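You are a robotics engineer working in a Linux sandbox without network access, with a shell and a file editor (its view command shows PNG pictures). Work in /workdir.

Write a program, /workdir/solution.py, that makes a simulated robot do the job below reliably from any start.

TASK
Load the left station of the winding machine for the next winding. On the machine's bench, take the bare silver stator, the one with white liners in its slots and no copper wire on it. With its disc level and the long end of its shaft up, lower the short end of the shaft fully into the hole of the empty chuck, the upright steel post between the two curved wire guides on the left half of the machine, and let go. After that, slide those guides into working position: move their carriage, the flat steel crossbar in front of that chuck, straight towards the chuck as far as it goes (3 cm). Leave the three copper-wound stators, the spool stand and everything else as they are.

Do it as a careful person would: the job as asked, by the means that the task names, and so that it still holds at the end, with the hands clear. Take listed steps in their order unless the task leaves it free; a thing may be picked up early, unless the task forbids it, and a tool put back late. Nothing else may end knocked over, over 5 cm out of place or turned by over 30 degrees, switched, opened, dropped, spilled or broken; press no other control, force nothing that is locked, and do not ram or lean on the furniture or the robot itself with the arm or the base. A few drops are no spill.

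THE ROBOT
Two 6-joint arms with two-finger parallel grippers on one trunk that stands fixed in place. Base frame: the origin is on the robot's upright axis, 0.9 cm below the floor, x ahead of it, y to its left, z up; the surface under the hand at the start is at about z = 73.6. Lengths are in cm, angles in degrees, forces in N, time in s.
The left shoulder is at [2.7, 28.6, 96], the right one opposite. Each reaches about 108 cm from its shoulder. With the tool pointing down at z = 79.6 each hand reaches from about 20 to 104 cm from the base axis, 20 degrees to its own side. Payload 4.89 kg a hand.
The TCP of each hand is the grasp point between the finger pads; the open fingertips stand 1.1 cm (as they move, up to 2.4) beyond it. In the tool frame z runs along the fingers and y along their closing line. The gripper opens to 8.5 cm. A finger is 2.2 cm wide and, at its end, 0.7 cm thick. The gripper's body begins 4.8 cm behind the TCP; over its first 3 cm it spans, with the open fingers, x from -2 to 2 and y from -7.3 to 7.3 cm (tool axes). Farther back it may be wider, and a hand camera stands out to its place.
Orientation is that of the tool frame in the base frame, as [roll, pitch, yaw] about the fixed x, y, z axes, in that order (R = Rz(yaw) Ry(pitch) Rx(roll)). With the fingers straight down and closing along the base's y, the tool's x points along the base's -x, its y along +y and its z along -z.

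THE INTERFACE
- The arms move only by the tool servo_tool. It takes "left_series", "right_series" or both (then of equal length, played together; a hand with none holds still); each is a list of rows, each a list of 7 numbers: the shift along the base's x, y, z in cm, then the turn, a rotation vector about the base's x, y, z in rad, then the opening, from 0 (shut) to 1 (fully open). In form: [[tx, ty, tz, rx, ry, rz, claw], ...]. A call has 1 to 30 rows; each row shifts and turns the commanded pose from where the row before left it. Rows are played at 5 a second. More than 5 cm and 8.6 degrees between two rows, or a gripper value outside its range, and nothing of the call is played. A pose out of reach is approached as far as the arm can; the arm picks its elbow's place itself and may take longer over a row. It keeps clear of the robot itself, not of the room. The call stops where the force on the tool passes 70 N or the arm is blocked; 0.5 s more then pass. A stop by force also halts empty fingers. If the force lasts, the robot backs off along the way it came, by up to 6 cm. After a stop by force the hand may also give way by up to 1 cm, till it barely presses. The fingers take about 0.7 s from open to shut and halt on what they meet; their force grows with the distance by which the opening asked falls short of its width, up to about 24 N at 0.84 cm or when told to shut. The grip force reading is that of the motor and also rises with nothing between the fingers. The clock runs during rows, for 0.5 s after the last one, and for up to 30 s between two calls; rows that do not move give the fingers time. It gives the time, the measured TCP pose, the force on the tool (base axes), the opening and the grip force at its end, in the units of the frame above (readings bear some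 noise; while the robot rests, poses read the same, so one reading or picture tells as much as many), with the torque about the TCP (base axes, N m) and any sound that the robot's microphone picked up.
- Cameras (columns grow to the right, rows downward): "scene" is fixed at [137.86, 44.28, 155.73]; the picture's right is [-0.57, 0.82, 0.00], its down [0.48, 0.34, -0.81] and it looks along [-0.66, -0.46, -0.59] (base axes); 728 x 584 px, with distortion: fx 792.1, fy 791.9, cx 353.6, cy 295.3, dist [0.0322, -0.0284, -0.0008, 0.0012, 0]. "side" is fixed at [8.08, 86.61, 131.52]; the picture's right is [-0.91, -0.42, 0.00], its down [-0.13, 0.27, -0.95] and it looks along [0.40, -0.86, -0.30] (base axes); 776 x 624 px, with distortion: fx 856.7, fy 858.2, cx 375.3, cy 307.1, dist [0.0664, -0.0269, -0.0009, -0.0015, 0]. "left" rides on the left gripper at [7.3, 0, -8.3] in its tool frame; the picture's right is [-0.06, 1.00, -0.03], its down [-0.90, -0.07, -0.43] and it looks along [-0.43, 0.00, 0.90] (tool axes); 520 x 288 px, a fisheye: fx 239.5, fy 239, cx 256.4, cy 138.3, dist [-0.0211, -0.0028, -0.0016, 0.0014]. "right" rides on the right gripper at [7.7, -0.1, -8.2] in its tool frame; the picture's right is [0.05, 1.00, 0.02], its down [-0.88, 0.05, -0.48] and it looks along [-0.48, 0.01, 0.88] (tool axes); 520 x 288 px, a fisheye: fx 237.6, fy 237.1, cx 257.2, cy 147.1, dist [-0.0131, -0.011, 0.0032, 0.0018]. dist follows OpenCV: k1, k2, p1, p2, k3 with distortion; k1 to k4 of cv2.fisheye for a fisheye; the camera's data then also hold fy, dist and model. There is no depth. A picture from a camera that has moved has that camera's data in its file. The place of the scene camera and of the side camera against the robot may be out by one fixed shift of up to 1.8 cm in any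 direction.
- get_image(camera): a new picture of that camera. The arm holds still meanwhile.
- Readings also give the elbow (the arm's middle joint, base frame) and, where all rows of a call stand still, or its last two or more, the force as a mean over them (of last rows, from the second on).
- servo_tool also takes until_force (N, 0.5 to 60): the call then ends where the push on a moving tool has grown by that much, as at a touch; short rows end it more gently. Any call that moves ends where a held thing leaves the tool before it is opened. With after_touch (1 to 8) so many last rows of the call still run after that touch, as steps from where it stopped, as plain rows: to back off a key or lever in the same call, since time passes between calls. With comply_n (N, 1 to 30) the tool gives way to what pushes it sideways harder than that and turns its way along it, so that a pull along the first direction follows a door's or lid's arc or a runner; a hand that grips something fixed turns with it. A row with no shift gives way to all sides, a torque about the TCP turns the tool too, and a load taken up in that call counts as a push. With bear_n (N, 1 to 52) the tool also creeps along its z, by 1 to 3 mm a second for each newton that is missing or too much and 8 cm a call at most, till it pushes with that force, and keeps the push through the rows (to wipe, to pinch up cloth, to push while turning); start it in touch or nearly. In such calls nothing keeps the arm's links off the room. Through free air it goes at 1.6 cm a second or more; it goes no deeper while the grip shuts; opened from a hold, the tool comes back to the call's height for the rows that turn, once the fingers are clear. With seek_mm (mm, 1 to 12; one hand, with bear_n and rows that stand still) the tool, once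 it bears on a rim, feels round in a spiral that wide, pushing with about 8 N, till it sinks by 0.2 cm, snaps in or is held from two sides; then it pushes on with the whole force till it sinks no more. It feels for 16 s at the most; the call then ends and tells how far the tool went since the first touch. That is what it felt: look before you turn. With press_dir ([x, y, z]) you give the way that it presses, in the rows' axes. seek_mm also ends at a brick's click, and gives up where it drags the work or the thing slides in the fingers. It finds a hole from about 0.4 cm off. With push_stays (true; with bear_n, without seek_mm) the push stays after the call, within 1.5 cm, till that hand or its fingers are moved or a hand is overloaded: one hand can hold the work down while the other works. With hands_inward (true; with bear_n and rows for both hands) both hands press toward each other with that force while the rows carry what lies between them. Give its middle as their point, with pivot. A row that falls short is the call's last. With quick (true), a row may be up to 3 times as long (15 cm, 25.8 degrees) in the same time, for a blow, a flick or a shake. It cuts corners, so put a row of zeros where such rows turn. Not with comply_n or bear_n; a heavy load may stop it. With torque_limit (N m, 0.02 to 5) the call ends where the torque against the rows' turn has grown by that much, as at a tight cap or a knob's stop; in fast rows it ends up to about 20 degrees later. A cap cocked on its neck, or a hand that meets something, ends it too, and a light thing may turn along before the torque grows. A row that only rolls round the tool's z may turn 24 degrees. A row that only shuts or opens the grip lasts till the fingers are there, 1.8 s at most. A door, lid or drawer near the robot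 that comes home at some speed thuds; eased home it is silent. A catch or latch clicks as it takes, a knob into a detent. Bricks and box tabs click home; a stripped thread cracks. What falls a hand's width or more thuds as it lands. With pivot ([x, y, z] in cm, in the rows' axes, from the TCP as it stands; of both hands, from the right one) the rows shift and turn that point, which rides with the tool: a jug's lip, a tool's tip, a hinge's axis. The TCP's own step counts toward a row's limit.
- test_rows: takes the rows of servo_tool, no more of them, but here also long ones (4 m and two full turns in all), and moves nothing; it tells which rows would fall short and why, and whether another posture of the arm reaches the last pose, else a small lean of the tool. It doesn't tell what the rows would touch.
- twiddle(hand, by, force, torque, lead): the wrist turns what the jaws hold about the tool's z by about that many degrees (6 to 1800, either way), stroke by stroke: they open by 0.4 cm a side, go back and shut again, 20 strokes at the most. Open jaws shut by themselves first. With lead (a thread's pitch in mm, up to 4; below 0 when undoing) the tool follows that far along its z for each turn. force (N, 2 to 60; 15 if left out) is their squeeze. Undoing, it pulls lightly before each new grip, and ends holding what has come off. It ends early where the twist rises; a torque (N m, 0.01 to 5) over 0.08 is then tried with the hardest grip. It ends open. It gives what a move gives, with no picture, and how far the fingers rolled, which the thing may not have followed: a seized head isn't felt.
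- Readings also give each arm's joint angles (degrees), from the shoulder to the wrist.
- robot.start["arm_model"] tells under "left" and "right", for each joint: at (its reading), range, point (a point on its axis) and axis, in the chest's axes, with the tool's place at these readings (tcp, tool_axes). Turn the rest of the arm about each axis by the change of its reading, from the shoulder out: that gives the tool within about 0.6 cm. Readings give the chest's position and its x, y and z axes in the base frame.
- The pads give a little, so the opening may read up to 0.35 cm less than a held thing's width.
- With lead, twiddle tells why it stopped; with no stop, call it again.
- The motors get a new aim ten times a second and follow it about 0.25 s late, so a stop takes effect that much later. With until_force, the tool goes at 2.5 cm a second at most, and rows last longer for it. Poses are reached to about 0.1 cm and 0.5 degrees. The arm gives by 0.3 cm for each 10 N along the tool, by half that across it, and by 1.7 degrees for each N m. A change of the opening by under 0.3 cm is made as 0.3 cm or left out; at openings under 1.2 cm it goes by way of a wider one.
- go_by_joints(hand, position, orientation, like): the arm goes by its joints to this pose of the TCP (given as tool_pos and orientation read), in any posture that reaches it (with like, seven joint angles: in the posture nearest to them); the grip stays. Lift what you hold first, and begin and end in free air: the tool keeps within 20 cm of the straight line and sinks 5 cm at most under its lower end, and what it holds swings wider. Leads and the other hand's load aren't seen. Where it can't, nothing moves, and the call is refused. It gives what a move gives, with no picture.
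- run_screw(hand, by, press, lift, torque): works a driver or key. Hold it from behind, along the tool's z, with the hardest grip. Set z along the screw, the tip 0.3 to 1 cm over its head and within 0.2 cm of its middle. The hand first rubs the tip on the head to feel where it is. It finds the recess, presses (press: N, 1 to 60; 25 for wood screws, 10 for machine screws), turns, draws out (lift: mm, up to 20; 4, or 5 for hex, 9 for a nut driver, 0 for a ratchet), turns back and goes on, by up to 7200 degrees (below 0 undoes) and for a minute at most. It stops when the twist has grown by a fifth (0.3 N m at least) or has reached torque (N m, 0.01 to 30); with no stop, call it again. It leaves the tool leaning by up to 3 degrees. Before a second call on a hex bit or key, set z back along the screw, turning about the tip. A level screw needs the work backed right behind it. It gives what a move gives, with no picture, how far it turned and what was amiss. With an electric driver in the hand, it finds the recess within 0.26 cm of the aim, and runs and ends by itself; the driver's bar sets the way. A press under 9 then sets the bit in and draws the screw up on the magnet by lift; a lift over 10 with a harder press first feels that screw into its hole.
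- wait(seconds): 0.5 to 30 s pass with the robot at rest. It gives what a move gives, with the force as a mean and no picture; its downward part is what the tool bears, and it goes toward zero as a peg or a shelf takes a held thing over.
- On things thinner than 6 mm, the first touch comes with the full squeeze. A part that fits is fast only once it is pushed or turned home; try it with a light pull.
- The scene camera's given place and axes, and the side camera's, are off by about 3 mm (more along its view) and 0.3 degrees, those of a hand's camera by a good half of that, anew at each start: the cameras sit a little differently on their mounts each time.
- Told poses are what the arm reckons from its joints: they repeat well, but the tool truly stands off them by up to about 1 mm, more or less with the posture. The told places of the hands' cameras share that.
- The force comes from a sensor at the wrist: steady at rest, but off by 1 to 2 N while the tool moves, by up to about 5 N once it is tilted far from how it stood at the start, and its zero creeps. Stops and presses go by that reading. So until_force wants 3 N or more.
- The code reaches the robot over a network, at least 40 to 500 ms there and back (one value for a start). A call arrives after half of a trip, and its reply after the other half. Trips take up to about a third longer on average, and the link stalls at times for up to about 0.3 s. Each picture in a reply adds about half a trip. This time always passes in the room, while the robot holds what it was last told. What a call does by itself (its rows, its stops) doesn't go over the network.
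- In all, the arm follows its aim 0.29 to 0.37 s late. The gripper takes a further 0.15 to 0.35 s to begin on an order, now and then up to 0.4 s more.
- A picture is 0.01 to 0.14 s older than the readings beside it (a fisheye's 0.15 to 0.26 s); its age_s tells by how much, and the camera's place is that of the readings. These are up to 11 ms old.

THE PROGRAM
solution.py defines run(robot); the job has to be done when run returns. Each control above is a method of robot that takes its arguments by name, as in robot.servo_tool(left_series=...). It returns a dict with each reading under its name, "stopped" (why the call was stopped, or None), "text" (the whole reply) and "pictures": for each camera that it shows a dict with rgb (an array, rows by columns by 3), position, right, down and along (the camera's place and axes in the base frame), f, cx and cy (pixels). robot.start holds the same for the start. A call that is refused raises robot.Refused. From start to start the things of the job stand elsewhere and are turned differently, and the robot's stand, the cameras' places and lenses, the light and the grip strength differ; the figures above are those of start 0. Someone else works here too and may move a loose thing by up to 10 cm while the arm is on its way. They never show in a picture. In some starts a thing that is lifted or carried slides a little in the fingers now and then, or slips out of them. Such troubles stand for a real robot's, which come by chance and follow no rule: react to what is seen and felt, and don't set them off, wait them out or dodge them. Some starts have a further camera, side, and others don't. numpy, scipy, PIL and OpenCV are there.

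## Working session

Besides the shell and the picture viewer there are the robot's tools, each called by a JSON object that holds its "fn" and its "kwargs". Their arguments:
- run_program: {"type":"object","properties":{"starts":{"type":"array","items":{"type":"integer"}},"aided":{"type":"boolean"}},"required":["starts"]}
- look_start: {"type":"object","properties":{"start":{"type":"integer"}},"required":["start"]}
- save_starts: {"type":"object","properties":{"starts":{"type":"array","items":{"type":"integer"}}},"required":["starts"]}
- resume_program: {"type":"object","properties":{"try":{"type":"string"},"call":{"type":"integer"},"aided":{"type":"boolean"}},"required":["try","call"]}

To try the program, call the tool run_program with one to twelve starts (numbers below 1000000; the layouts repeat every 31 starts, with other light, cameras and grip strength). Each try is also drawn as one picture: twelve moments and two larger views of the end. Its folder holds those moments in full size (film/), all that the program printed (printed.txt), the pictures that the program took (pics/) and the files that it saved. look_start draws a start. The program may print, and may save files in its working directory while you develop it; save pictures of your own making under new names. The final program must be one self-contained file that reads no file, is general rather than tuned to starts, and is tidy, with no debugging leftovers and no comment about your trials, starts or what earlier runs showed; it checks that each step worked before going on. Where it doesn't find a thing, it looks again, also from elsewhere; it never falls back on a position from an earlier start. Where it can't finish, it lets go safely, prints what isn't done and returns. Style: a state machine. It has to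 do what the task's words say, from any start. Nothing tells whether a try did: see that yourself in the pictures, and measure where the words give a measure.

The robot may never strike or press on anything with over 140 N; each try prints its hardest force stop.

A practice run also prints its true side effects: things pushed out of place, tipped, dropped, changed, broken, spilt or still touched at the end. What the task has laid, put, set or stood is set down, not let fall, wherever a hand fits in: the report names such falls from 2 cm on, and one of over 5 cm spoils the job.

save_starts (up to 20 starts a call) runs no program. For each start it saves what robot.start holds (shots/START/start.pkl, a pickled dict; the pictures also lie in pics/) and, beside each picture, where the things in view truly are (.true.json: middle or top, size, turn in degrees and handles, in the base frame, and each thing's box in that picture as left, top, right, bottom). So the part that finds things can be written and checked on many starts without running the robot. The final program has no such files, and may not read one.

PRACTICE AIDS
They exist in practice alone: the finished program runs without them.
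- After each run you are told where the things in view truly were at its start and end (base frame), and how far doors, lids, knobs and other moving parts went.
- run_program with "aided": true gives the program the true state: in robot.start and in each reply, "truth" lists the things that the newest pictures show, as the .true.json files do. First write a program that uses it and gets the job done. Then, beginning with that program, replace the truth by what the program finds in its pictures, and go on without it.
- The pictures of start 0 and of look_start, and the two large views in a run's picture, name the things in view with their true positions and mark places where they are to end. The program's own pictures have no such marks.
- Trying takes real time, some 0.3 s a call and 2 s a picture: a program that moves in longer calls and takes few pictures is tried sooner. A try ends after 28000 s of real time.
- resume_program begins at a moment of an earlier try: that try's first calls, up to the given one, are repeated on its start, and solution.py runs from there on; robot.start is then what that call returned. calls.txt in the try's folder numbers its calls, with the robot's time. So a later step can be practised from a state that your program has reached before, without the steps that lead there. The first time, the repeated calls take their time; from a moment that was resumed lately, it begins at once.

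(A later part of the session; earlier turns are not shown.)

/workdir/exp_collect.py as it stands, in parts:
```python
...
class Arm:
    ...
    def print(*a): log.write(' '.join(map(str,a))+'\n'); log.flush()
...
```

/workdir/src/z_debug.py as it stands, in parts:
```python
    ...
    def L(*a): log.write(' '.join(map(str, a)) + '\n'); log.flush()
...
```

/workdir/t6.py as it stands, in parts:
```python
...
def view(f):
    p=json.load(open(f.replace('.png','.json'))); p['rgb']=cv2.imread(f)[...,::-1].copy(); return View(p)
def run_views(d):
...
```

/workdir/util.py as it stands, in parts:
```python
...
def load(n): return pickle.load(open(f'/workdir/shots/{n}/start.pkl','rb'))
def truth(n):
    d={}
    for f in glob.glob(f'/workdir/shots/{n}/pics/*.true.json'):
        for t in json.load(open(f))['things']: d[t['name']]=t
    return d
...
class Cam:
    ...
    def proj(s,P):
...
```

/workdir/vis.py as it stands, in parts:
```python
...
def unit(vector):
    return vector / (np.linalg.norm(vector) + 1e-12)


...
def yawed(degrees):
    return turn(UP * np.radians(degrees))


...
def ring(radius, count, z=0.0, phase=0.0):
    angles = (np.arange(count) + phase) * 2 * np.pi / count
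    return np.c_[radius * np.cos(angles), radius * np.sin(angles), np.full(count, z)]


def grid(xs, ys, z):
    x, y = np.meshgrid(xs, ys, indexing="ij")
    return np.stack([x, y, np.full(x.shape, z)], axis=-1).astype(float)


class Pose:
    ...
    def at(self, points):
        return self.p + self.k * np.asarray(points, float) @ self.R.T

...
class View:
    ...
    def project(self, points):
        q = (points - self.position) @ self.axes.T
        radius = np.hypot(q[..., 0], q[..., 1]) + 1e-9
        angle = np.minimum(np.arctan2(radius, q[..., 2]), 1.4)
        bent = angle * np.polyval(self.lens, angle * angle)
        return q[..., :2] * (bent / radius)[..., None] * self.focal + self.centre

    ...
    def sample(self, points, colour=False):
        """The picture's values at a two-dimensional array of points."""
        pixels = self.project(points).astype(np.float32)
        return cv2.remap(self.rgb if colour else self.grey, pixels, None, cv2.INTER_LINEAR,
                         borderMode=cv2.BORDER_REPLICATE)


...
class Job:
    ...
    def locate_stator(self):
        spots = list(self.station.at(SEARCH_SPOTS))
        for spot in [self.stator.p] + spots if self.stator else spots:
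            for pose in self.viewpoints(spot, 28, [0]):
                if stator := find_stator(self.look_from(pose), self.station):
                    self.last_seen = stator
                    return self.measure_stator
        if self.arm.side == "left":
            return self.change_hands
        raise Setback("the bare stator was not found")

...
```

{"fn": "run_program", "kwargs": {"starts": [31,36,38,35,43,34,40,45]}}

```text
start 31: the program ran to its end; ended at 288 s after 144 calls; force stops 0; side effects: none; picture: runs/014_start31/film.png
truly, at the start (base frame, cm): bare lined stator middle [48.4, -18.6, 79.7], turned -24.0 degrees; left chuck bore top [89.8, -9.7, 78.1], turned -95.0 degrees; left wire guide carriage middle [86.2, -9.5, 79.4], slid to 0.0 (shut 0.0, open 2.9); left emergency stop head middle [65.2, 5.6, 75.9], turned to -0.0 degrees (shut 0.0, open 45.0); left emergency stop middle [65.2, 5.6, 75.5], slid to -0.0 (shut 0.0, open 0.5); left pause button middle [62.8, 8.5, 74.6], slid to -0.0 (shut 0.0, open 0.4); left start button middle [62.4, 3.0, 74.6], slid to -0.0 (shut 0.0, open 0.4); cutting pliers handle middle [65.1, 0.9, 74.1], turned to -0.0 degrees (shut 0.0, open -28.0); cutting pliers middle [65.8, -0.9, 74.2], turned 22.0 degrees; small green screwdriver middle [54.6, -31.7, 80.1], turned -120.0 degrees; wound stator middle [68.5, -13.2, 87.1], turned 127.0 degrees; slot liner middle [83.7, -32.4, 92.7], turned -99.0 degrees; slot liner middle [83.5, -37.8, 92.7], turned -95.0 degrees; slot liner middle [83.8, -28.0, 92.7], turned -81.0 degrees; right start button middle [58.3, -42.4, 74.6], slid to -0.0 (shut 0.0, open 0.4); right emergency stop head middle [60.5, -45.3, 75.9], turned to -0.0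 degrees (shut 0.0, open 45.0)
truly, at the end (base frame, cm): bare lined stator middle [89.8, -9.7, 84.2], turned 37.0 degrees; left chuck bore top [89.8, -9.7, 78.1], turned -95.0 degrees; left wire guide carriage middle [89.1, -9.7, 79.4], slid to 2.87 (shut 0.0, open 2.9); wound stator middle [68.5, -13.2, 87.1], turned 127.0 degrees; left emergency stop head middle [65.2, 5.6, 75.5], turned to -0.0 degrees (shut 0.0, open 45.0); left emergency stop middle [65.2, 5.6, 75.0], slid to 0.46 (shut 0.0, open 0.5); cutting pliers middle [65.8, -0.9, 74.2], turned 22.0 degrees; cutting pliers handle middle [65.1, 0.9, 74.1], turned to -0.0 degrees (shut 0.0, open -28.0); left start button middle [62.4, 3.0, 74.6], slid to -0.0 (shut 0.0, open 0.4); left pause button middle [62.8, 8.5, 74.6], slid to -0.0 (shut 0.0, open 0.4); grey spool stand middle [68.4, -15.8, 78.4], turned -95.0 degrees; left chuck screw middle [87.6, -9.6, 79.2], turned to 0.0 degrees (shut 0.0, open 360.0); left chuck middle [89.7, -9.7, 78.5], turned to -0.0 degrees (shut 0.0, open 360.0); slot liner middle [83.8, -28.0, 92.7], turned -81.0 degrees; slot liner middle [86.2, -27.7, 92.7], turned -75.0 degrees; slot liner middle [88.5, -27.9, 92.7], turned -92.0 degrees
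truly, parts that move: left wire guide carriage slides from 0 (shut) to 29 (open) mm: 0 at the start, 0 to 28.7 on the way, 28.7 at the end; left emergency stop head turns from 0 (shut) to 45 (open) degrees: -0 at the start, -0 to -0 on the way, -0 at the end; left emergency stop slides from 0 (shut) to 5 (open) mm: -0 at the start, -0 to 4.6 on the way, 4.6 at the end; left pause button slides from 0 (shut) to 4 (open) mm: -0 at the start, -0 to -0 on the way, -0 at the end; left start button slides from 0 (shut) to 4 (open) mm: -0 at the start, -0 to -0 on the way, -0 at the end; cutting pliers handle turns from 0 (shut) to -28 (open) degrees: -0 at the start, -0 to -0 on the way, -0 at the end; right start button slides from 0 (shut) to 4 (open) mm: -0 at the start, -0 to -0 on the way, -0 at the end; right emergency stop head turns from 0 (shut) to 45 (open) degrees: -0 at the start, -0 to -0 on the way, -0 at the end
Done.

start 36: the program ran to its end; ended at 214 s after 97 calls; force stops 0; side effects: none; picture: runs/014_start36/film.png
truly, at the start (base frame, cm): bare lined stator middle [45.1, -2.3, 76.5], turned -13.0 degrees; left chuck bore top [89.5, -4.7, 74.9], turned -92.0 degrees; left wire guide carriage middle [86.1, -4.6, 76.2], slid to 0.0 (shut 0.0, open 2.8); wound stator middle [69.1, -9.1, 83.7], turned 130.0 degrees; small green screwdriver middle [56.6, -26.4, 76.3], turned -106.0 degrees; left emergency stop head middle [64.9, 9.0, 72.8], turned to -0.0 degrees (shut 0.0, open 45.0); left pause button middle [62.5, 11.7, 71.5], slid to -0.0 (shut 0.0, open 0.4); slot liner middle [84.3, -22.2, 89.6], turned -78.0 degrees; slot liner middle [84.5, -26.7, 89.6], turned -96.0 degrees; left emergency stop middle [64.9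, 9.0, 72.4], slid to -0.0 (shut 0.0, open 0.5); slot liner middle [84.6, -32.3, 89.6], turned -92.0 degrees; right start button middle [60.7, -38.0, 71.5], slid to -0.0 (shut 0.0, open 0.4); left start button middle [62.4, 6.3, 71.5], slid to -0.0 (shut 0.0, open 0.4); grey spool stand middle [69.2, -11.6, 75.2], turned -92.0 degrees; right emergency stop head middle [63.0, -40.7, 72.8], turned to -0.0 degrees (shut 0.0, open 45.0); slot liner middle [84.7, -37.1, 89.6], turned -104.0 degrees
truly, at the end (base frame, cm): bare lined stator middle [89.6, -4.7, 80.9], turned 12.0 degrees; left chuck bore top [89.5, -4.7, 74.9], turned -92.0 degrees; left wire guide carriage middle [88.9, -4.7, 76.2], slid to 2.79 (shut 0.0, open 2.8); wound stator middle [69.1, -9.1, 83.7], turned 130.0 degrees; left emergency stop head middle [64.9, 9.0, 72.8], turned to -0.0 degrees (shut 0.0, open 45.0); left emergency stop middle [64.9, 9.0, 72.4], slid to -0.0 (shut 0.0, open 0.5); cutting pliers middle [66.8, 2.2, 71.1], turned 38.0 degrees; cutting pliers handle middle [65.6, 3.8, 71.1], turned to -0.0 degrees (shut 0.0, open -28.0); left start button middle [62.4, 6.3, 71.5], slid to -0.0 (shut 0.0, open 0.4); left pause button middle [62.5, 11.7, 71.5], slid to -0.0 (shut 0.0, open 0.4); grey spool stand middle [69.2, -11.6, 75.2], turned -92.0 degrees; left chuck screw middle [87.4, -4.6, 76.0], turned to 0.0 degrees (shut 0.0, open 360.0); slot liner middle [84.3, -22.2, 89.6], turned -78.0 degrees; left chuck middle [89.5, -4.7, 75.3], turned to -0.0 degrees (shut 0.0, open 360.0); slot liner middle [86.7, -21.7, 89.6], turned -72.0 degrees; slot liner middle [89.1, -21.9, 89.6], turned -89.0 degrees
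truly, parts that move: left wire guide carriage slides from 0 (shut) to 28 (open) mm: 0 at the start, 0 to 27.9 on the way, 27.9 at the end; left emergency stop head turns from 0 (shut) to 45 (open) degrees: -0 at the start, -0 to -0 on the way, -0 at the end; left pause button slides from 0 (shut) to 4 (open) mm: -0 at the start, -0 to -0 on the way, -0 at the end; left emergency stop slides from 0 (shut) to 5 (open) mm: -0 at the start, -0 to -0 on the way, -0 at the end; right start button slides from 0 (shut) to 4 (open) mm: -0 at the start, -0 to -0 on the way, -0 at the end; left start button slides from 0 (shut) to 4 (open) mm: -0 at the start, -0 to -0 on the way, -0 at the end; right emergency stop head turns from 0 (shut) to 45 (open) degrees: -0 at the start, -0 to -0 on the way, -0 at the end; cutting pliers handle turns from 0 (shut) to -28 (open) degrees: -0 at the start, -0 to -0 on the way, -0 at the end
Done.

start 38: the program ran to its end; ended at 175 s after 97 calls; force stops 0; side effects: none; picture: runs/014_start38/film.png
truly, at the start (base frame, cm): bare lined stator middle [49.8, 2.8, 79.6], turned -176.0 degrees; left chuck bore top [93.2, 0.1, 78.0], turned -91.0 degrees; left wire guide carriage middle [89.7, 0.1, 79.3], slid to 0.0 (shut 0.0, open 2.9); wound stator middle [72.0, -4.6, 87.1], turned 130.0 degrees; small green screwdriver middle [58.5, -24.3, 74.2], turned 73.0 degrees; grey spool stand middle [72.1, -7.3, 78.3], turned -91.0 degrees; right start button middle [63.4, -34.7, 74.4], slid to -0.0 (shut 0.0, open 0.4); orange wedge dish middle [71.7, -22.6, 74.0], turned -91.0 degrees; right emergency stop head middle [65.8, -37.5, 75.8], turned to -0.0 degrees (shut 0.0, open 45.0); right emergency stop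 middle [65.8, -37.5, 75.4], slid to -0.0 (shut 0.0, open 0.5); short hex key middle [71.3, -29.3, 73.6], turned 173.0 degrees; rusty wound stator middle [71.8, -34.1, 79.3], turned -160.0 degrees; long hex key middle [70.7, -31.9, 73.7], turned 168.0 degrees; right pause button middle [62.9, -40.3, 74.4], slid to -0.0 (shut 0.0, open 0.4); left pause button middle [65.0, 16.9, 74.4], slid to -0.0 (shut 0.0, open 0.4); left emergency stop head middle [67.6, 14.1, 75.8], turned to -0.0 degrees (shut 0.0, open 45.0)
truly, at the end (base frame, cm): bare lined stator middle [93.2, 0.1, 84.2], turned -167.0 degrees; left chuck bore top [93.2, 0.1, 78.0], turned -91.0 degrees; left wire guide carriage middle [92.5, 0.0, 79.3], slid to 2.9 (shut 0.0, open 2.9); wound stator middle [72.0, -4.6, 87.1], turned 130.0 degrees; left emergency stop head middle [67.6, 14.1, 75.8], turned to -0.0 degrees (shut 0.0, open 45.0); left emergency stop middle [67.6, 14.1, 75.4], slid to -0.0 (shut 0.0, open 0.5); cutting pliers handle middle [71.8, 8.9, 74.0], turned to -0.0 degrees (shut 0.0, open -28.0); cutting pliers middle [72.7, 7.0, 74.0], turned 26.0 degrees; left start button middle [65.0, 11.3, 74.4], slid to -0.0 (shut 0.0, open 0.4); left pause button middle [65.0, 16.9, 74.4], slid to -0.0 (shut 0.0, open 0.4); grey spool stand middle [72.1, -7.3, 78.3], turned -91.0 degrees; left chuck screw middle [91.1, 0.1, 79.1], turned to 0.0 degrees (shut 0.0, open 360.0); left chuck middle [93.2, 0.1, 78.4], turned to 0.0 degrees (shut 0.0, open 360.0); slot liner middle [88.1, -18.5, 93.0], turned -78.0 degrees; slot liner middle [90.5, -18.0, 93.0], turned -71.0 degrees; slot liner middle [93.0, -18.1, 93.0], turned -88.0 degrees
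truly, parts that move: left wire guide carriage slides from 0 (shut) to 29 (open) mm: 0 at the start, 0 to 29 on the way, 29 at the end; right start button slides from 0 (shut) to 4 (open) mm: -0 at the start, -0 to -0 on the way, -0 at the end; right emergency stop head turns from 0 (shut) to 45 (open) degrees: -0 at the start, -0 to -0 on the way, -0 at the end; right emergency stop slides from 0 (shut) to 5 (open) mm: -0 at the start, -0 to -0 on the way, -0 at the end; right pause button slides from 0 (shut) to 4 (open) mm: -0 at the start, -0 to -0 on the way, -0 at the end; left pause button slides from 0 (shut) to 4 (open) mm: -0 at the start, -0 to -0 on the way, -0 at the end; left emergency stop head turns from 0 (shut) to 45 (open) degrees: -0 at the start, -0 to -0 on the way, -0 at the end; left emergency stop slides from 0 (shut) to 5 (open) mm: -0 at the start, -0 to -0 on the way, -0 at the end
Done.

start 35: the program ran to its end; ended at 206 s after 89 calls; force stops 0; side effects: none; picture: runs/014_start35/film.png
truly, at the start (base frame, cm): bare lined stator middle [40.2, -3.9, 77.3], turned -178.0 degrees; left chuck bore top [89.5, -3.6, 75.7], turned -91.0 degrees; left wire guide carriage middle [86.0, -3.6, 77.0], slid to 0.0 (shut 0.0, open 2.8); wound stator middle [68.8, -8.2, 84.6], turned 130.0 degrees; grey spool stand middle [68.8, -10.8, 76.0], turned -91.0 degrees; small green screwdriver middle [56.9, -26.1, 72.0], turned 104.0 degrees; left emergency stop head middle [64.4, 10.1, 73.6], turned to -0.0 degrees (shut 0.0, open 45.0); left pause button middle [61.9, 12.8, 72.3], slid to -0.0 (shut 0.0, open 0.4); left emergency stop middle [64.4, 10.1, 73.2], slid to -0.0 (shut 0.0, open 0.5); slot liner middle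 [84.6, -21.9, 90.4], turned -78.0 degrees; cutting pliers handle middle [67.8, 7.6, 71.8], turned to -0.0 degrees (shut 0.0, open -28.0); slot liner middle [84.7, -26.2, 90.4], turned -95.0 degrees; orange wedge dish middle [68.4, -25.8, 71.9], turned -91.0 degrees; cutting pliers middle [69.0, 6.0, 71.8], turned 38.0 degrees; left start button middle [61.9, 7.3, 72.3], slid to -0.0 (shut 0.0, open 0.4); long hex key middle [63.2, -34.6, 71.5], turned -160.0 degrees
truly, at the end (base frame, cm): bare lined stator middle [89.5, -3.6, 81.8], turned -145.0 degrees; left chuck bore top [89.5, -3.6, 75.7], turned -91.0 degrees; left wire guide carriage middle [88.8, -3.6, 77.0], slid to 2.83 (shut 0.0, open 2.8); wound stator middle [68.8, -8.2, 84.6], turned 130.0 degrees; left emergency stop head middle [64.4, 10.1, 73.6], turned to -0.0 degrees (shut 0.0, open 45.0); left emergency stop middle [64.4, 10.1, 73.2], slid to -0.0 (shut 0.0, open 0.5); cutting pliers middle [69.0, 6.0, 71.8], turned 38.0 degrees; cutting pliers handle middle [67.8, 7.6, 71.8], turned to -0.0 degrees (shut 0.0, open -28.0); left start button middle [61.9, 7.3, 72.3], slid to -0.0 (shut 0.0, open 0.4); left pause button middle [61.9, 12.8, 72.3], slid to -0.0 (shut 0.0, open 0.4); grey spool stand middle [68.8, -10.8, 76.0], turned -91.0 degrees; left chuck screw middle [87.4, -3.6, 76.8], turned to 0.0 degrees (shut 0.0, open 360.0); left chuck middle [89.5, -3.6, 76.1], turned to 0.0 degrees (shut 0.0, open 360.0); slot liner middle [84.6, -21.9, 90.4], turned -78.0 degrees; slot liner middle [86.9, -21.4, 90.4], turned -71.0 degrees; slot liner middle [89.3, -21.5, 90.4], turned -88.0 degrees
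truly, parts that move: left wire guide carriage slides from 0 (shut) to 28 (open) mm: 0 at the start, 0 to 28.3 on the way, 28.3 at the end; left emergency stop head turns from 0 (shut) to 45 (open) degrees: -0 at the start, -0 to -0 on the way, -0 at the end; left pause button slides from 0 (shut) to 4 (open) mm: -0 at the start, -0 to -0 on the way, -0 at the end; left emergency stop slides from 0 (shut) to 5 (open) mm: -0 at the start, -0 to -0 on the way, -0 at the end; cutting pliers handle turns from 0 (shut) to -28 (open) degrees: -0 at the start, -0 to -0 on the way, -0 at the end; left start button slides from 0 (shut) to 4 (open) mm: -0 at the start, -0 to -0 on the way, -0 at the end; left chuck screw turns from 0 (shut) to 360 (open) degrees: 0 at the start, 0 to 0 on the way, 0 at the end; left chuck turns from 0 (shut) to 360 (open) degrees: 0 at the start, 0 to 0 on the way, 0 at the end
Done.

start 43: the program ran to its end; ended at 207 s after 97 calls; force stops 0; side effects: none; picture: runs/014_start43/film.png
truly, at the start (base frame, cm): bare lined stator middle [51.4, 1.1, 76.2], turned -125.0 degrees; left chuck bore top [91.4, -1.7, 74.7], turned -93.0 degrees; left wire guide carriage middle [88.0, -1.5, 75.9], slid to 0.0 (shut 0.0, open 2.8); wound stator middle [71.0, -5.6, 83.4], turned 129.0 degrees; slot liner middle [85.9, -19.0, 89.3], turned -79.0 degrees; slot liner middle [85.9, -23.4, 89.3], turned -97.0 degrees; slot liner middle [85.9, -29.0, 89.3], turned -94.0 degrees; slot liner middle [88.3, -18.6, 89.3], turned -73.0 degrees; slot liner middle [88.3, -23.5, 89.3], turned -99.0 degrees; slot liner clump middle [88.4, -21.7, 87.5], turned -90.0 degrees; slot liner middle [88.3, -29.2, 89.3], turned -74.0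 degrees; slot liner middle [86.0, -33.8, 89.3], turned -105.0 degrees; slot liner middle [90.7, -18.7, 89.3], turned -90.0 degrees; slot liner middle [90.7, -23.5, 89.3], turned -105.0 degrees; slot liner middle [90.7, -29.3, 89.3], turned -97.0 degrees; slot liner middle [88.4, -34.0, 89.3], turned -78.0 degrees
truly, at the end (base frame, cm): bare lined stator middle [91.4, -1.7, 80.6], turned -115.0 degrees; left chuck bore top [91.4, -1.7, 74.7], turned -93.0 degrees; left wire guide carriage middle [90.8, -1.7, 75.9], slid to 2.77 (shut 0.0, open 2.8); wound stator middle [71.0, -5.6, 83.4], turned 129.0 degrees; left emergency stop head middle [67.3, 12.4, 72.5], turned to -0.0 degrees (shut 0.0, open 45.0); left emergency stop middle [67.3, 12.4, 72.2], slid to -0.0 (shut 0.0, open 0.5); cutting pliers middle [74.7, 8.8, 70.8], turned 42.0 degrees; cutting pliers handle middle [73.5, 10.2, 70.8], turned to -0.0 degrees (shut 0.0, open -28.0); left start button middle [64.7, 9.7, 71.3], slid to -0.0 (shut 0.0, open 0.4); left pause button middle [64.9, 15.1, 71.3], slid to -0.0 (shut 0.0, open 0.4); grey spool stand middle [71.1, -8.1, 74.9], turned -93.0 degrees; slot liner middle [85.9, -19.0, 89.3], turned -79.0 degrees; left chuck middle [91.4, -1.7, 75.0], turned to 0.0 degrees (shut 0.0, open 360.0); slot liner middle [88.3, -18.6, 89.3], turned -73.0 degrees; slot liner middle [90.7, -18.7, 89.3], turned -90.0 degrees; slot liner middle [93.2, -18.9, 89.3], turned -77.0 degrees
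truly, parts that move: left wire guide carriage slides from 0 (shut) to 28 (open) mm: 0 at the start, 0 to 27.7 on the way, 27.7 at the end; left pause button slides from 0 (shut) to 4 (open) mm: -0 at the start, -0 to -0 on the way, -0 at the end; left emergency stop head turns from 0 (shut) to 45 (open) degrees: -0 at the start, -0 to -0 on the way, -0 at the end; left emergency stop slides from 0 (shut) to 5 (open) mm: -0 at the start, -0 to -0 on the way, -0 at the end; left start button slides from 0 (shut) to 4 (open) mm: -0 at the start, -0 to -0 on the way, -0 at the end; cutting pliers handle turns from 0 (shut) to -28 (open) degrees: -0 at the start, -0 to -0 on the way, -0 at the end; left chuck turns from 0 (shut) to 360 (open) degrees: 0 at the start, 0 to 0 on the way, 0 at the end; left winding flyer turns from 0 (shut) to 360 (open) degrees: -0 at the start, -0 to -0 on the way, -0 at the end
Done.

start 34: the program ran to its end; ended at 197 s after 91 calls; force stops 0; side effects: none; picture: runs/014_start34/film.png
truly, at the start (base frame, cm): bare lined stator middle [53.3, -8.1, 87.9], turned 161.0 degrees; left chuck bore top [95.9, -13.3, 86.1], turned -95.0 degrees; left wire guide carriage middle [92.0, -13.0, 87.5], slid to 0.0 (shut 0.0, open 3.2); small green screwdriver middle [60.7, -39.1, 87.6], turned -78.0 degrees; wound stator middle [72.1, -17.0, 96.2], turned 126.0 degrees; rusty wound stator middle [69.8, -49.5, 87.5], turned -164.0 degrees; long hex key middle [62.2, -47.3, 81.3], turned -145.0 degrees; right start button middle [60.4, -49.7, 82.2], slid to -0.0 (shut 0.0, open 0.4); right emergency stop head middle [62.9, -52.9, 83.6], turned to -0.0 degrees (shut 0.0, open 45.0); slot liner middle [89.0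, -38.6, 103.0], turned -99.0 degrees; right emergency stop middle [62.9, -52.9, 83.2], slid to -0.0 (shut 0.0, open 0.5); slot liner middle [88.8, -44.7, 103.0], turned -96.0 degrees; slot liner middle [89.2, -33.8, 103.0], turned -81.0 degrees; orange wedge dish middle [70.4, -36.9, 81.7], turned -95.0 degrees; slot liner middle [88.6, -49.9, 103.0], turned -107.0 degrees; right pause button middle [59.4, -55.8, 82.2], slid to -0.0 (shut 0.0, open 0.4)
truly, at the end (base frame, cm): bare lined stator middle [95.9, -13.3, 92.9], turned 173.0 degrees; left chuck bore top [95.9, -13.3, 86.1], turned -95.0 degrees; left wire guide carriage middle [95.2, -13.3, 87.5], slid to 3.21 (shut 0.0, open 3.2); wound stator middle [72.1, -17.0, 96.2], turned 126.0 degrees; left emergency stop head middle [68.5, 4.1, 83.6], turned to -0.0 degrees (shut 0.0, open 45.0); left emergency stop middle [68.5, 4.1, 83.2], slid to -0.0 (shut 0.0, open 0.5); cutting pliers middle [72.8, -0.9, 81.7], turned 40.0 degrees; cutting pliers handle middle [71.3, 0.9, 81.6], turned to -0.0 degrees (shut 0.0, open -28.0); left start button middle [65.4, 1.1, 82.2], slid to -0.0 (shut 0.0, open 0.4); left pause button middle [65.9, 7.3, 82.2], slid to -0.0 (shut 0.0, open 0.4); grey spool stand middle [72.0, -19.9, 86.4], turned -95.0 degrees; left chuck screw middle [93.5, -13.1, 87.3], turned to 0.0 degrees (shut 0.0, open 360.0); left chuck middle [95.9, -13.3, 86.5], turned to -0.0 degrees (shut 0.0, open 360.0); slot liner middle [89.2, -33.8, 103.0], turned -81.0 degrees; slot liner middle [91.8, -33.5, 103.0], turned -75.0 degrees; slot liner middle [94.4, -33.8, 103.0], turned -92.0 degrees
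truly, parts that move: left wire guide carriage slides from 0 (shut) to 32 (open) mm: 0 at the start, 0 to 32.1 on the way, 32.1 at the end; right start button slides from 0 (shut) to 4 (open) mm: -0 at the start, -0 to -0 on the way, -0 at the end; right emergency stop head turns from 0 (shut) to 45 (open) degrees: -0 at the start, -0 to -0 on the way, -0 at the end; right emergency stop slides from 0 (shut) to 5 (open) mm: -0 at the start, -0 to -0 on the way, -0 at the end; right pause button slides from 0 (shut) to 4 (open) mm: -0 at the start, -0 to -0 on the way, -0 at the end; left pause button slides from 0 (shut) to 4 (open) mm: -0 at the start, -0 to -0 on the way, -0 at the end; left emergency stop head turns from 0 (shut) to 45 (open) degrees: -0 at the start, -0 to -0 on the way, -0 at the end; left emergency stop slides from 0 (shut) to 5 (open) mm: -0 at the start, -0 to -0 on the way, -0 at the end
Done.

start 40: the program ran to its end; ended at 194 s after 98 calls; force stops 0; side effects: none; picture: runs/014_start40/film.png
truly, at the start (base frame, cm): bare lined stator middle [34.2, 2.4, 86.8], turned -49.0 degrees; left chuck bore top [90.9, -9.4, 85.0], turned -97.0 degrees; left wire guide carriage middle [87.0, -8.9, 86.4], slid to 0.0 (shut 0.0, open 3.2); wound stator middle [67.3, -12.2, 94.9], turned 124.0 degrees; left pause button middle [62.0, 11.9, 81.1], slid to -0.0 (shut 0.0, open 0.4); left emergency stop head middle [64.4, 8.7, 82.6], turned to -0.0 degrees (shut 0.0, open 45.0); small green screwdriver middle [52.0, -26.6, 80.8], turned 72.0 degrees; left emergency stop middle [64.4, 8.7, 82.1], slid to -0.0 (shut 0.0, open 0.5); slot liner middle [83.6, -29.3, 101.4], turned -83.0 degrees; grey spool stand middle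 [67.1, -15.1, 85.3], turned -97.0 degrees; left start button middle [61.3, 5.8, 81.1], slid to -0.0 (shut 0.0, open 0.4); slot liner middle [83.2, -34.1, 101.4], turned -101.0 degrees; orange wedge dish middle [60.7, -30.6, 80.7], turned -75.0 degrees; slot liner middle [82.8, -40.1, 101.4], turned -98.0 degrees; slot liner middle [86.2, -29.0, 101.4], turned -77.0 degrees; slot liner middle [85.8, -34.3, 101.4], turned -103.0 degrees
truly, at the end (base frame, cm): bare lined stator middle [90.9, -9.3, 91.8], turned 9.0 degrees; left chuck bore top [90.9, -9.4, 85.0], turned -97.0 degrees; left wire guide carriage middle [90.2, -9.3, 86.4], slid to 3.17 (shut 0.0, open 3.2); wound stator middle [67.3, -12.2, 94.9], turned 124.0 degrees; left emergency stop head middle [64.4, 8.7, 82.6], turned to -0.0 degrees (shut 0.0, open 45.0); left emergency stop middle [64.4, 8.7, 82.1], slid to -0.0 (shut 0.0, open 0.5); cutting pliers middle [68.2, 3.3, 80.6], turned 43.0 degrees; cutting pliers handle middle [66.6, 5.0, 80.6], turned to -0.0 degrees (shut 0.0, open -28.0); left start button middle [61.3, 5.8, 81.1], slid to -0.0 (shut 0.0, open 0.4); left pause button middle [62.0, 11.9, 81.1], slid to -0.0 (shut 0.0, open 0.4); grey spool stand middle [67.1, -15.1, 85.3], turned -97.0 degrees; left chuck screw middle [88.6, -9.1, 86.2], turned to 0.0 degrees (shut 0.0, open 360.0); left chuck middle [90.9, -9.3, 85.4], turned to -0.0 degrees (shut 0.0, open 360.0); slot liner middle [83.6, -29.3, 101.4], turned -83.0 degrees; slot liner middle [86.2, -29.0, 101.4], turned -77.0 degrees; slot liner middle [88.8, -29.4, 101.4], turned -94.0 degrees
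truly, parts that move: left wire guide carriage slides from 0 (shut) to 32 (open) mm: 0 at the start, 0 to 31.7 on the way, 31.7 at the end; left pause button slides from 0 (shut) to 4 (open) mm: -0 at the start, -0 to -0 on the way, -0 at the end; left emergency stop head turns from 0 (shut) to 45 (open) degrees: -0 at the start, -0 to -0 on the way, -0 at the end; left emergency stop slides from 0 (shut) to 5 (open) mm: -0 at the start, -0 to -0 on the way, -0 at the end; left start button slides from 0 (shut) to 4 (open) mm: -0 at the start, -0 to -0 on the way, -0 at the end; cutting pliers handle turns from 0 (shut) to -28 (open) degrees: -0 at the start, -0 to -0 on the way, -0 at the end; left chuck screw turns from 0 (shut) to 360 (open) degrees: 0 at the start, 0 to 0 on the way, 0 at the end; left chuck turns from 0 (shut) to 360 (open) degrees: 0 at the start, 0 to 0 on the way, -0 at the end
Done.

start 45: the program ran to its end; ended at 256 s after 124 calls; force stops 0; side effects: none; picture: runs/014_start45/film.png
truly, at the start (base frame, cm): bare lined stator middle [47.0, -6.6, 88.6], turned 82.0 degrees; left chuck bore top [91.2, 14.3, 86.7], turned -83.0 degrees; left wire guide carriage middle [87.2, 13.8, 88.2], slid to 0.0 (shut 0.0, open 3.2); wound stator middle [68.4, 5.8, 96.9], turned 138.0 degrees; left emergency stop head middle [60.6, 25.9, 84.2], turned to -0.0 degrees (shut 0.0, open 45.0); left pause button middle [57.4, 28.5, 82.8], slid to -0.0 (shut 0.0, open 0.4); left emergency stop middle [60.6, 25.9, 83.8], slid to -0.0 (shut 0.0, open 0.5); left start button middle [58.2, 22.3, 82.8], slid to -0.0 (shut 0.0, open 0.4); cutting pliers handle middle [65.5, 22.7, 82.3], turned to -0.0 degrees (shut 0.0,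 open -28.0); cutting pliers middle [67.3, 21.2, 82.3], turned 52.0 degrees; grey spool stand middle [68.9, 2.9, 87.0], turned -83.0 degrees; small green screwdriver middle [61.1, -15.4, 82.5], turned 79.0 degrees; orange wedge dish middle [70.9, -14.1, 82.3], turned -83.0 degrees; right start button middle [63.6, -28.8, 82.8], slid to -0.0 (shut 0.0, open 0.4); slot liner middle [88.5, -7.1, 103.3], turned -70.0 degrees; long hex key middle [68.4, -23.8, 81.9], turned -167.0 degrees
truly, at the end (base frame, cm): bare lined stator middle [91.2, 14.4, 93.6], turned 141.0 degrees; left chuck bore top [91.2, 14.3, 86.7], turned -83.0 degrees; left wire guide carriage middle [90.4, 14.2, 88.2], slid to 3.23 (shut 0.0, open 3.2); wound stator middle [68.4, 5.8, 96.9], turned 138.0 degrees; left emergency stop head middle [60.6, 25.9, 84.2], turned to -0.0 degrees (shut 0.0, open 45.0); left emergency stop middle [60.6, 25.9, 83.8], slid to -0.0 (shut 0.0, open 0.5); cutting pliers middle [67.3, 21.2, 82.3], turned 52.0 degrees; cutting pliers handle middle [65.5, 22.7, 82.3], turned to -0.0 degrees (shut 0.0, open -28.0); left start button middle [58.2, 22.3, 82.8], slid to -0.0 (shut 0.0, open 0.4); left pause button middle [57.4, 28.5, 82.8], slid to -0.0 (shut 0.0, open 0.4); grey spool stand middle [68.9, 2.9, 87.0], turned -83.0 degrees; left chuck screw middle [88.7, 14.0, 87.9], turned to 0.0 degrees (shut 0.0, open 360.0); left chuck middle [91.1, 14.3, 87.2], turned to -0.0 degrees (shut 0.0, open 360.0); slot liner middle [88.5, -7.1, 103.3], turned -70.0 degrees; slot liner middle [91.1, -6.2, 103.3], turned -63.0 degrees; slot liner middle [93.7, -5.9, 103.3], turned -80.0 degrees
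truly, parts that move: left wire guide carriage slides from 0 (shut) to 32 (open) mm: 0 at the start, 0 to 32.3 on the way, 32.3 at the end; left emergency stop head turns from 0 (shut) to 45 (open) degrees: -0 at the start, -0 to -0 on the way, -0 at the end; left pause button slides from 0 (shut) to 4 (open) mm: -0 at the start, -0 to -0 on the way, -0 at the end; left emergency stop slides from 0 (shut) to 5 (open) mm: -0 at the start, -0 to -0 on the way, -0 at the end; left start button slides from 0 (shut) to 4 (open) mm: -0 at the start, -0 to -0 on the way, -0 at the end; cutting pliers handle turns from 0 (shut) to -28 (open) degrees: -0 at the start, -0 to -0 on the way, -0 at the end; right start button slides from 0 (shut) to 4 (open) mm: -0 at the start, -0 to -0 on the way, -0 at the end; left chuck screw turns from 0 (shut) to 360 (open) degrees: 0 at the start, 0 to 0 on the way, 0 at the end
Done.
```

```bash
cd /workdir && python summ.py 014
```

```text
start31 ^ rea gr su li ca SET_DOWN RECOVER loc mea rea gr su li ca !the arm was stopped (stopped in row 8 (left hand): the held thing left the tool; the commanded pose is now the! RECOVER loc mea LOAD $ | tilt 35 lean 0.1 0.2 26.5 seat [ 0.07  0.03 -2.65] seeks 0 slide 2.47 push [8.6] 23.7 travel 0.07 2.99
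start34 ^ LOAD $ | tilt 55 lean 0.2 seat [-0.05 -0.04 -2.9 ] seeks 0 slide 0.11 push [10.1] 28.1 travel 0.02 2.97
start35 ^ LOAD $ | tilt 35 lean 0.2 seat [-0.03  0.09 -2.55] seeks 0 slide 0.13 push [12.0] 23.1 travel 0.07 2.98
start36 ^ LOAD $ | tilt 35 lean 0.3 seat [-0.09  0.05 -2.41] seeks 1 slide 1.20 push [12.8] 23.3 travel 0.06 2.98
start38 ^ LOAD $ | tilt 35 lean 0.2 seat [-0.01 -0.01 -2.67] seeks 0 slide 1.37 push [21.2] 36.3 travel -0.02 2.94
start40 ^ LOAD $ | tilt 35 lean 0.1 seat [ 0.05  0.04 -2.91] seeks 1 slide 0.18 push [9.2] 21.1 travel 0.08 2.95
start43 ^ LOAD $ | tilt 35 lean 0.5 seat [ 0.04  0.   -2.5 ] seeks 0 slide 0.11 push [28.7] 40.6 travel 0.02 2.95
start45 ^ rea gr su li ca SET_DOWN RECOVER loc mea LOAD $ | tilt 35 lean 0.1 0.2 seat [-0.01  0.09 -2.88] seeks 1 slide 3.09 push [2.8] 13.4 travel 0.04 2.94
```

```bash
cd /workdir && for s in 31 45; do echo == $s; awk '/STATE lift/{p=1} /STATE measure|STATE insert/{p=0} p' runs/014_start$s/log.txt | grep -E "^=| w (1\.|0\.)" | sed 's/ tobore.*//; s/ k [01]\.[0-9]* / /' | cut -c1-125 | head -24; done; python - <<'E'
import cv2,numpy as np,glob,re
d=f'runs/014_start31/'; L=open(d+'log.txt').read().splitlines(); fs=sorted(glob.glob(d+'pics/*left.png'))
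i=[k for k,l in enumerate(L) if 'left the tool' in l][0]
ps=[int(l.split()[-1]) for l in L[i:] if ' pic ' in l]
ims=[cv2.imread(fs[p]) for p in (ps[0]-1,ps[0],ps[1],1)]
cv2.imwrite('/tmp/m.png',np.vstack([np.hstack(ims[:2]),np.hstack(ims[2:])]))
E
```

```text
== 31
  #35 t77.5 8 [-0.01  0.03  2.5 ]  -> [48.43, -18.23, 85.74] F [0.4, -0.3, -2.1] w 1.31  
= check_hold foot [-40.14 -11.78   0.17] lean 0.3 inhand [1.42 0.16 2.01] 35.6 yaw -55
  #37 t80.3 28 [ 0.  0. -5.] {'until_force': 8} -> [48.44, -18.22, 85.74] F [0.2, -0.7, -1.5] w 1.31 stopped in row 4 (left h
= locate_stator foot [-40.26 -11.82   0.1 ] lean 0.7 inhand [-5.95 -0.05 22.74] 10.1 yaw -15
  #60 t127.8 8 [0.02 0.03 2.5 ]  -> [48.63, -18.1, 85.76] F [-0.9, -0.3, -15.4] w 1.31  
= check_hold foot [-39.96 -11.66   2.54] lean 0.1 inhand [0.02 0.18 0.07] 34.7 yaw -54
  #62 t131.0 10 [-2.99  0.19 -0.04]  -> [45.7, -17.88, 85.78] F [0.2, -1.1, -15.3] w 1.31  
= check_hold foot [-43.   -11.63   2.57] lean 0.1 inhand [0.04 0.17 0.04] 34.7 yaw -34
  #64 t134.0 9 [ 0.56  7.64 -0.07]  -> [46.27, -10.26, 85.67] F [0.4, -1.4, -15.3] w 1.31  
= check_hold foot [-43.02  -4.04   2.47] lean 0.2 inhand [0.04 0.16 0.03] 34.8 yaw -34
  #66 t137.9 14 [10.74  8.8   2.55]  -> [56.94, -1.44, 88.15] F [0.0, -1.3, -15.3] w 1.31  
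= check_hold foot [-32.96   5.5    4.96] lean 0.5 inhand [-0.01  0.16  0.03] 34.7 yaw -34
  #68 t140.4 12 [11.33  2.66  1.54]  -> [66.29, 0.76, 89.56] F [0.2, -1.4, -1.2] w 0.0 stopped in row 8 (left hand): the held
= locate_stator foot [-27.26   6.99   0.28] lean 26.4 inhand [-5.75 -6.02 29.94] 25.2 yaw -15
  #90 t190.0 8 [0.01 0.01 2.5 ]  -> [63.0, -0.3, 85.82] F [-0.6, 0.1, -15.4] w 1.31  
= check_hold foot [-27.01   7.04   2.68] lean 0.1 inhand [-0.07  0.19  0.02] 35.7 yaw -58
  #92 t193.6 12 [ 0.04 -0.06  3.15]  -> [63.07, -0.4, 88.96] F [0.2, -1.4, -15.5] w 1.31  
= check_hold foot [-27.07   7.     5.83] lean 0.3 inhand [-0.07  0.15 -0.02] 35.8 yaw -35
  #94 t196.2 7 [5.18 1.65 0.67]  -> [68.22, 1.29, 89.62] F [-0.3, -1.5, -15.2] w 1.31  
= check_hold foot [-22.04   9.03   6.47] lean 0.2 inhand [-0.06  0.18 -0.  ] 35.9 yaw -34
  #96 t199.2 9 [ 7.03 -0.6   5.06]  -> [75.28, 0.66, 94.7] F [-0.5, -1.5, -15.6] w 1.28  
= check_hold foot [-14.89   9.1   11.22] lean 1.0 inhand [0.15 0.16 0.22] 35.6 yaw -34
  #98 t202.9 12 [ 9.51 -7.75  0.28]  -> [84.79, -7.09, 94.95] F [-0.1, -1.0, -15.2] w 1.28  
= check_hold foot [-4.95  1.96 11.48] lean 0.4 inhand [0.15 0.14 0.21] 35.6 yaw -34
== 45
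  #35 t81.3 8 [-0.02 -0.    2.5 ]  -> [47.02, -6.38, 95.14] F [1.9, 1.5, -16.4] w 1.44  
= check_hold foot [-40.38 -13.48   2.39] lean 0.5 inhand [0.04 0.1  0.01] 34.9 yaw -49
  #37 t85.1 13 [-2.84 -0.35  0.12]  -> [44.26, -6.75, 95.69] F [2.6, 3.4, 6.0] w 1.48  
= check_hold foot [-42.81 -13.5    0.2 ] lean 0.5 inhand [1.68 0.09 2.59] 35.6 yaw -24
  #39 t87.8 28 [ 0.  0. -5.] {'until_force': 8} -> [44.23, -6.79, 95.69] F [3.3, 3.0, -1.5] w 1.48 stopped in row 4 (left han
= locate_stator foot [-42.86 -13.56  -0.15] lean 0.3 inhand [-5.88  0.06 22.35] 9.7 yaw -3
  #62 t135.5 8 [-0.02 -0.    2.5 ]  -> [44.34, -6.62, 94.99] F [2.1, 1.5, -16.8] w 1.48  
= check_hold foot [-42.87 -13.37   2.28] lean 0.6 inhand [0.03 0.11 0.03] 35.0 yaw -52
  #64 t139.5 14 [-0.2   0.02  0.25]  -> [44.16, -6.61, 95.26] F [2.2, 1.6, -16.4] w 1.48  
= check_hold foot [-42.99 -13.37   2.54] lean 0.2 inhand [ 0.03  0.07 -0.01] 35.0 yaw -23
  #66 t143.1 11 [-1.23 10.66 -0.05]  -> [42.93, 4.06, 95.18] F [2.1, 1.5, -16.7] w 1.48  
= check_hold foot [-42.97  -4.04   2.44] lean 0.1 inhand [0.01 0.06 0.05] 35.0 yaw -33
  #68 t147.3 15 [10.07 12.13  2.92]  -> [53.03, 16.13, 98.07] F [1.8, 2.2, -16.3] w 1.44  
= check_hold foot [-33.01   5.53   4.71] lean 0.3 inhand [0.28 0.07 0.22] 34.8 yaw -23
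  #70 t151.2 13 [12.1   5.42  2.04]  -> [65.13, 21.54, 100.11] F [2.1, 1.5, -16.4] w 1.44  
= check_hold foot [-22.07   8.98   5.9 ] lean 0.3 inhand [0.7  0.09 0.75] 34.9 yaw -23
  #72 t154.6 11 [7.98 0.91 6.4 ]  -> [73.11, 22.51, 106.53] F [2.3, 1.4, -16.1] w 1.44  
= check_hold foot [-14.94   9.    11.54] lean 0.3 inhand [0.67 0.07 0.75] 34.9 yaw -23
  #74 t158.5 13 [12.26 -6.67 -0.04]  -> [85.36, 15.86, 106.44] F [1.6, 2.1, -16.1] w 1.44  
= check_hold foot [-5.05  2.13 11.17] lean 0.6 inhand [0.88 0.08 1.01] 35.3 yaw -23
  #76 t162.3 8 [ 5.96 -1.64 -2.34]  -> [91.34, 14.17, 104.18] F [1.9, 1.7, -16.3] w 1.44  
= check_hold foot [-0.03 -0.01  9.19] lean 0.2 inhand [0.9  0.06 1.  ] 35.3 yaw -23
```

View /tmp/m.png

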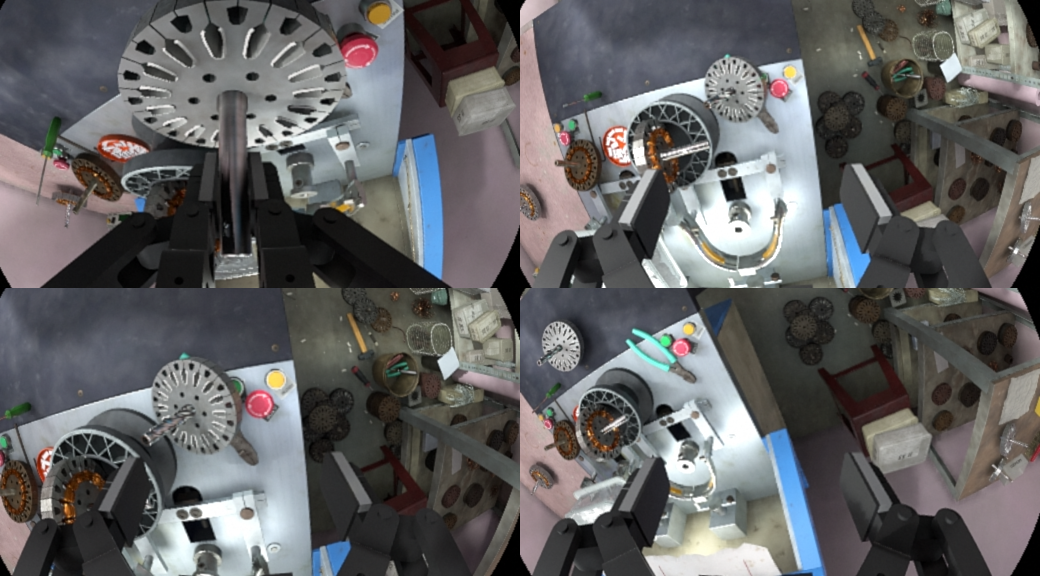

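```bash
cd /workdir && ls shots | tr '\n' ' '; python - <<'E'
from util import *
from vis import yawed
T=truth(0); b=T['left chuck bore']; print(b)
k=1.0
for n in ['left emergency stop head','left emergency stop','left start button','left pause button','grey spool stand','wound stator','left wire guide carriage','left chuck','cutting pliers','cutting pliers handle']:
    t=T.get(n)
    if t: print(n,{a:t[a] for a in t if a not in('name','box','handles')}, ((np.array(t['centre'])-[*b['top'][:2],73.6])@yawed(-95+90)).round(1))
E
python - <<'E'
import cv2,numpy as np,glob,json
ims=[]
for n in range(20):
    f=f'/workdir/shots/{n}/pics/000_side.png'
    try: T=json.load(open(f.replace('.png','.true.json')))['things']
    except Exception: continue
    t=[x for x in T if x['name']=='grey spool stand']
    if not t: continue
    l,tp,r,b=t[0]['box']; im=cv2.imread(f); cx,cy=(l+r)//2,(tp+b)//2
    if cx<190 or cy+120>im.shape[0] or cx+110>im.shape[1] or cy<80: continue
    ims.append(cv2.resize(im[int(cy-80):int(cy+120),int(cx-190):int(cx+110)],(690,460),interpolation=cv2.INTER_CUBIC)); print(n,end=' ')
cv2.imwrite('/tmp/m.png',np.hstack(ims[:2]))
E
```

```text
0 1 10 11 12 13 14 15 16 17 18 19 2 3 4 5 6 7 8 9 {'name': 'left chuck bore', 'top': [89.8, -9.7, 78.1], 'size': [1.5, 1.5], 'yaw': -95.0}
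left emergency stop head {'centre': [65.2, 5.6, 75.9], 'moves': 'turns', 'axis': [0.0, 0.0, -1.0], 'pivot': [65.2, 5.6, 76.5], 'now': -0.0, 'shut_open': [0.0, 45.0]} [-25.8  13.1   2.3]
wound stator {'centre': [68.5, -13.2, 87.1], 'size': [12.1, 12.1, 12.2], 'yaw': 127.0, 'tilt': 91, 'foot_top_z': [80.9, 93.3]} [-20.9  -5.3  13.5]
left wire guide carriage {'centre': [86.2, -9.5, 79.4], 'moves': 'slides', 'axis': [1.0, -0.08, 0.0], 'now': 0.0, 'shut_open': [0.0, 2.9]} [-3.6 -0.1  5.8]
1 3 7 8 9 10 12 16 19 
```

View /tmp/m.png

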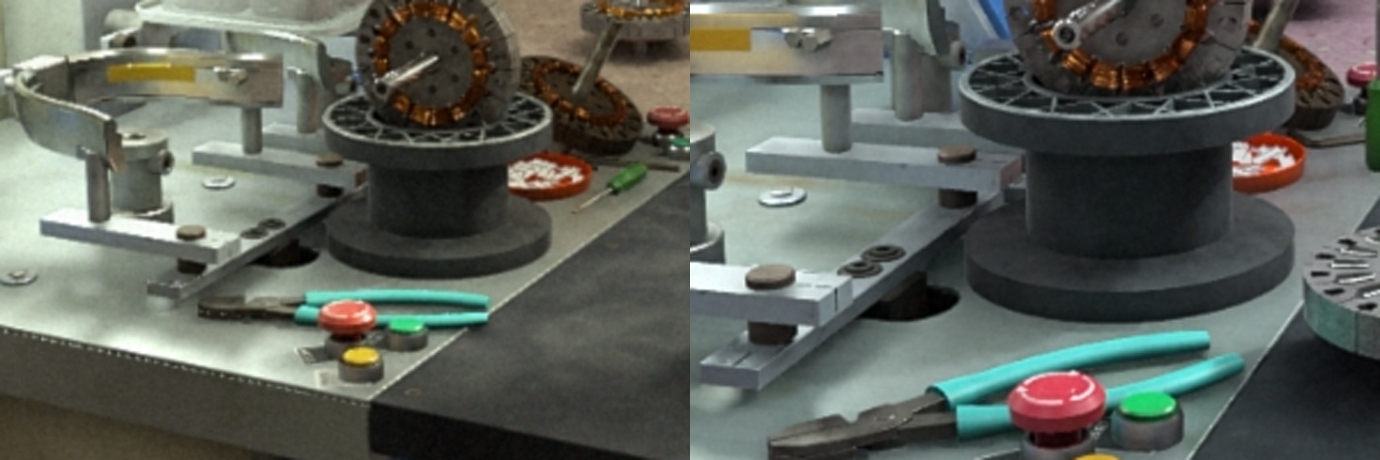

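```bash
cd /workdir && cat > t8.py <<'E'
from t6 import *
st,V=run_views('runs/014_start31')
def draw(v,S=2.6):
    im=cv2.resize(v.rgb.astype(np.uint8)[...,::-1],None,fx=S,fy=S,interpolation=cv2.INTER_CUBIC)
    def dots(P,c):
        for u in (v.project(st.at(P))+.5)*S: cv2.circle(im,(int(u[0]),int(u[1])),1,c,-1)
    dots(ring(8,60,9.5)+(-20.6,-7.65,0),(0,255,0)); dots(ring(8,60,7.7)+(-20.6,-7.65,0),(0,0,255)); dots(ring(8,60,1.5)+(-20.6,-7.65,0),(255,255,0)); dots(ring(5.1,40,1.5)+(-20.6,-7.65,0),(255,0,255))
    dots(ring(2,16,2.5)+(-25.5,13.1,0),(0,255,0)); dots(np.array([(-20.7,1.0,13.3)]),(0,0,255))
    dots(ring(9,60,11.5)+(-2.87,0,0),(255,0,0))
    return im
i=[x for x in V if x[1]=='measure_stator'][-3]
a=draw(view(i[2]))[150:748,0:900]
v=view([x for x in V if x[1]=='locate_stator'][-1][2])
xs=np.arange(-18,12,.05); ys=np.arange(-14,16,.05)
b=v.sample(st.at(grid(xs,ys,11.4)),True).astype(np.uint8)[...,::-1].copy()
for g in range(-15,16,5):
    cv2.line(b,(0,int((g+18)*20)),(600,int((g+18)*20)),(0,0,255),1); cv2.line(b,(int((g+14)*20),0),(int((g+14)*20),600),(0,0,255),1); cv2.putText(b,str(g),(2,int((g+18)*20)),0,.5,(0,255,255)); cv2.putText(b,str(g),(int((g+14)*20),590),0,.5,(255,0,0))
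cv2.imwrite('/tmp/m.png',np.hstack([a,b[:598]]))
E
python t8.py; python - <<'E'
from util import *
from vis import *
ims=[]
for n in (3,9):
    S=load(n); c=Cam(S['pictures']['side']); T=truth(n); t=T['grey spool stand']; print(t['size'],t.get('foot_top_z'),T['left wire guide carriage']['shut_open'],T['bare lined stator']['size'])
    k=T['bare lined stator']['size'][0]/12.06; p=np.array(t['centre'])-[0,0,t['size'][2]/2]
    u=c.proj(np.array(t['centre'])).astype(int); im=cv2.resize(S['pictures']['side']['rgb'][u[1]-70:u[1]+70,u[0]-90:u[0]+90,::-1],None,fx=4,fy=4,interpolation=cv2.INTER_CUBIC); im=(255*(im/255)**.6).astype(np.uint8)
    d=unit((c.pos-p)*[1,1,0])
    for z in range(11):
        q=(c.proj(p+d*t['size'][0]/2+[0,0,z*k])-u+[90,70])*4; cv2.line(im,(int(q[0]-20),int(q[1])),(int(q[0]+20),int(q[1])),(0,255,0)); cv2.putText(im,str(z),(int(q[0]+24),int(q[1]+4)),0,.4,(0,255,255))
    ims.append(im)
cv2.imwrite('/tmp/m2.png',np.hstack(ims))
E
```

```text
[18.2, 18.2, 10.7] [81.1, 91.8] [0.0, 3.2] [13.6, 13.6, 13.7]
[18.0, 18.0, 10.6] [80.0, 90.6] [0.0, 3.2] [13.4, 13.4, 13.5]
```

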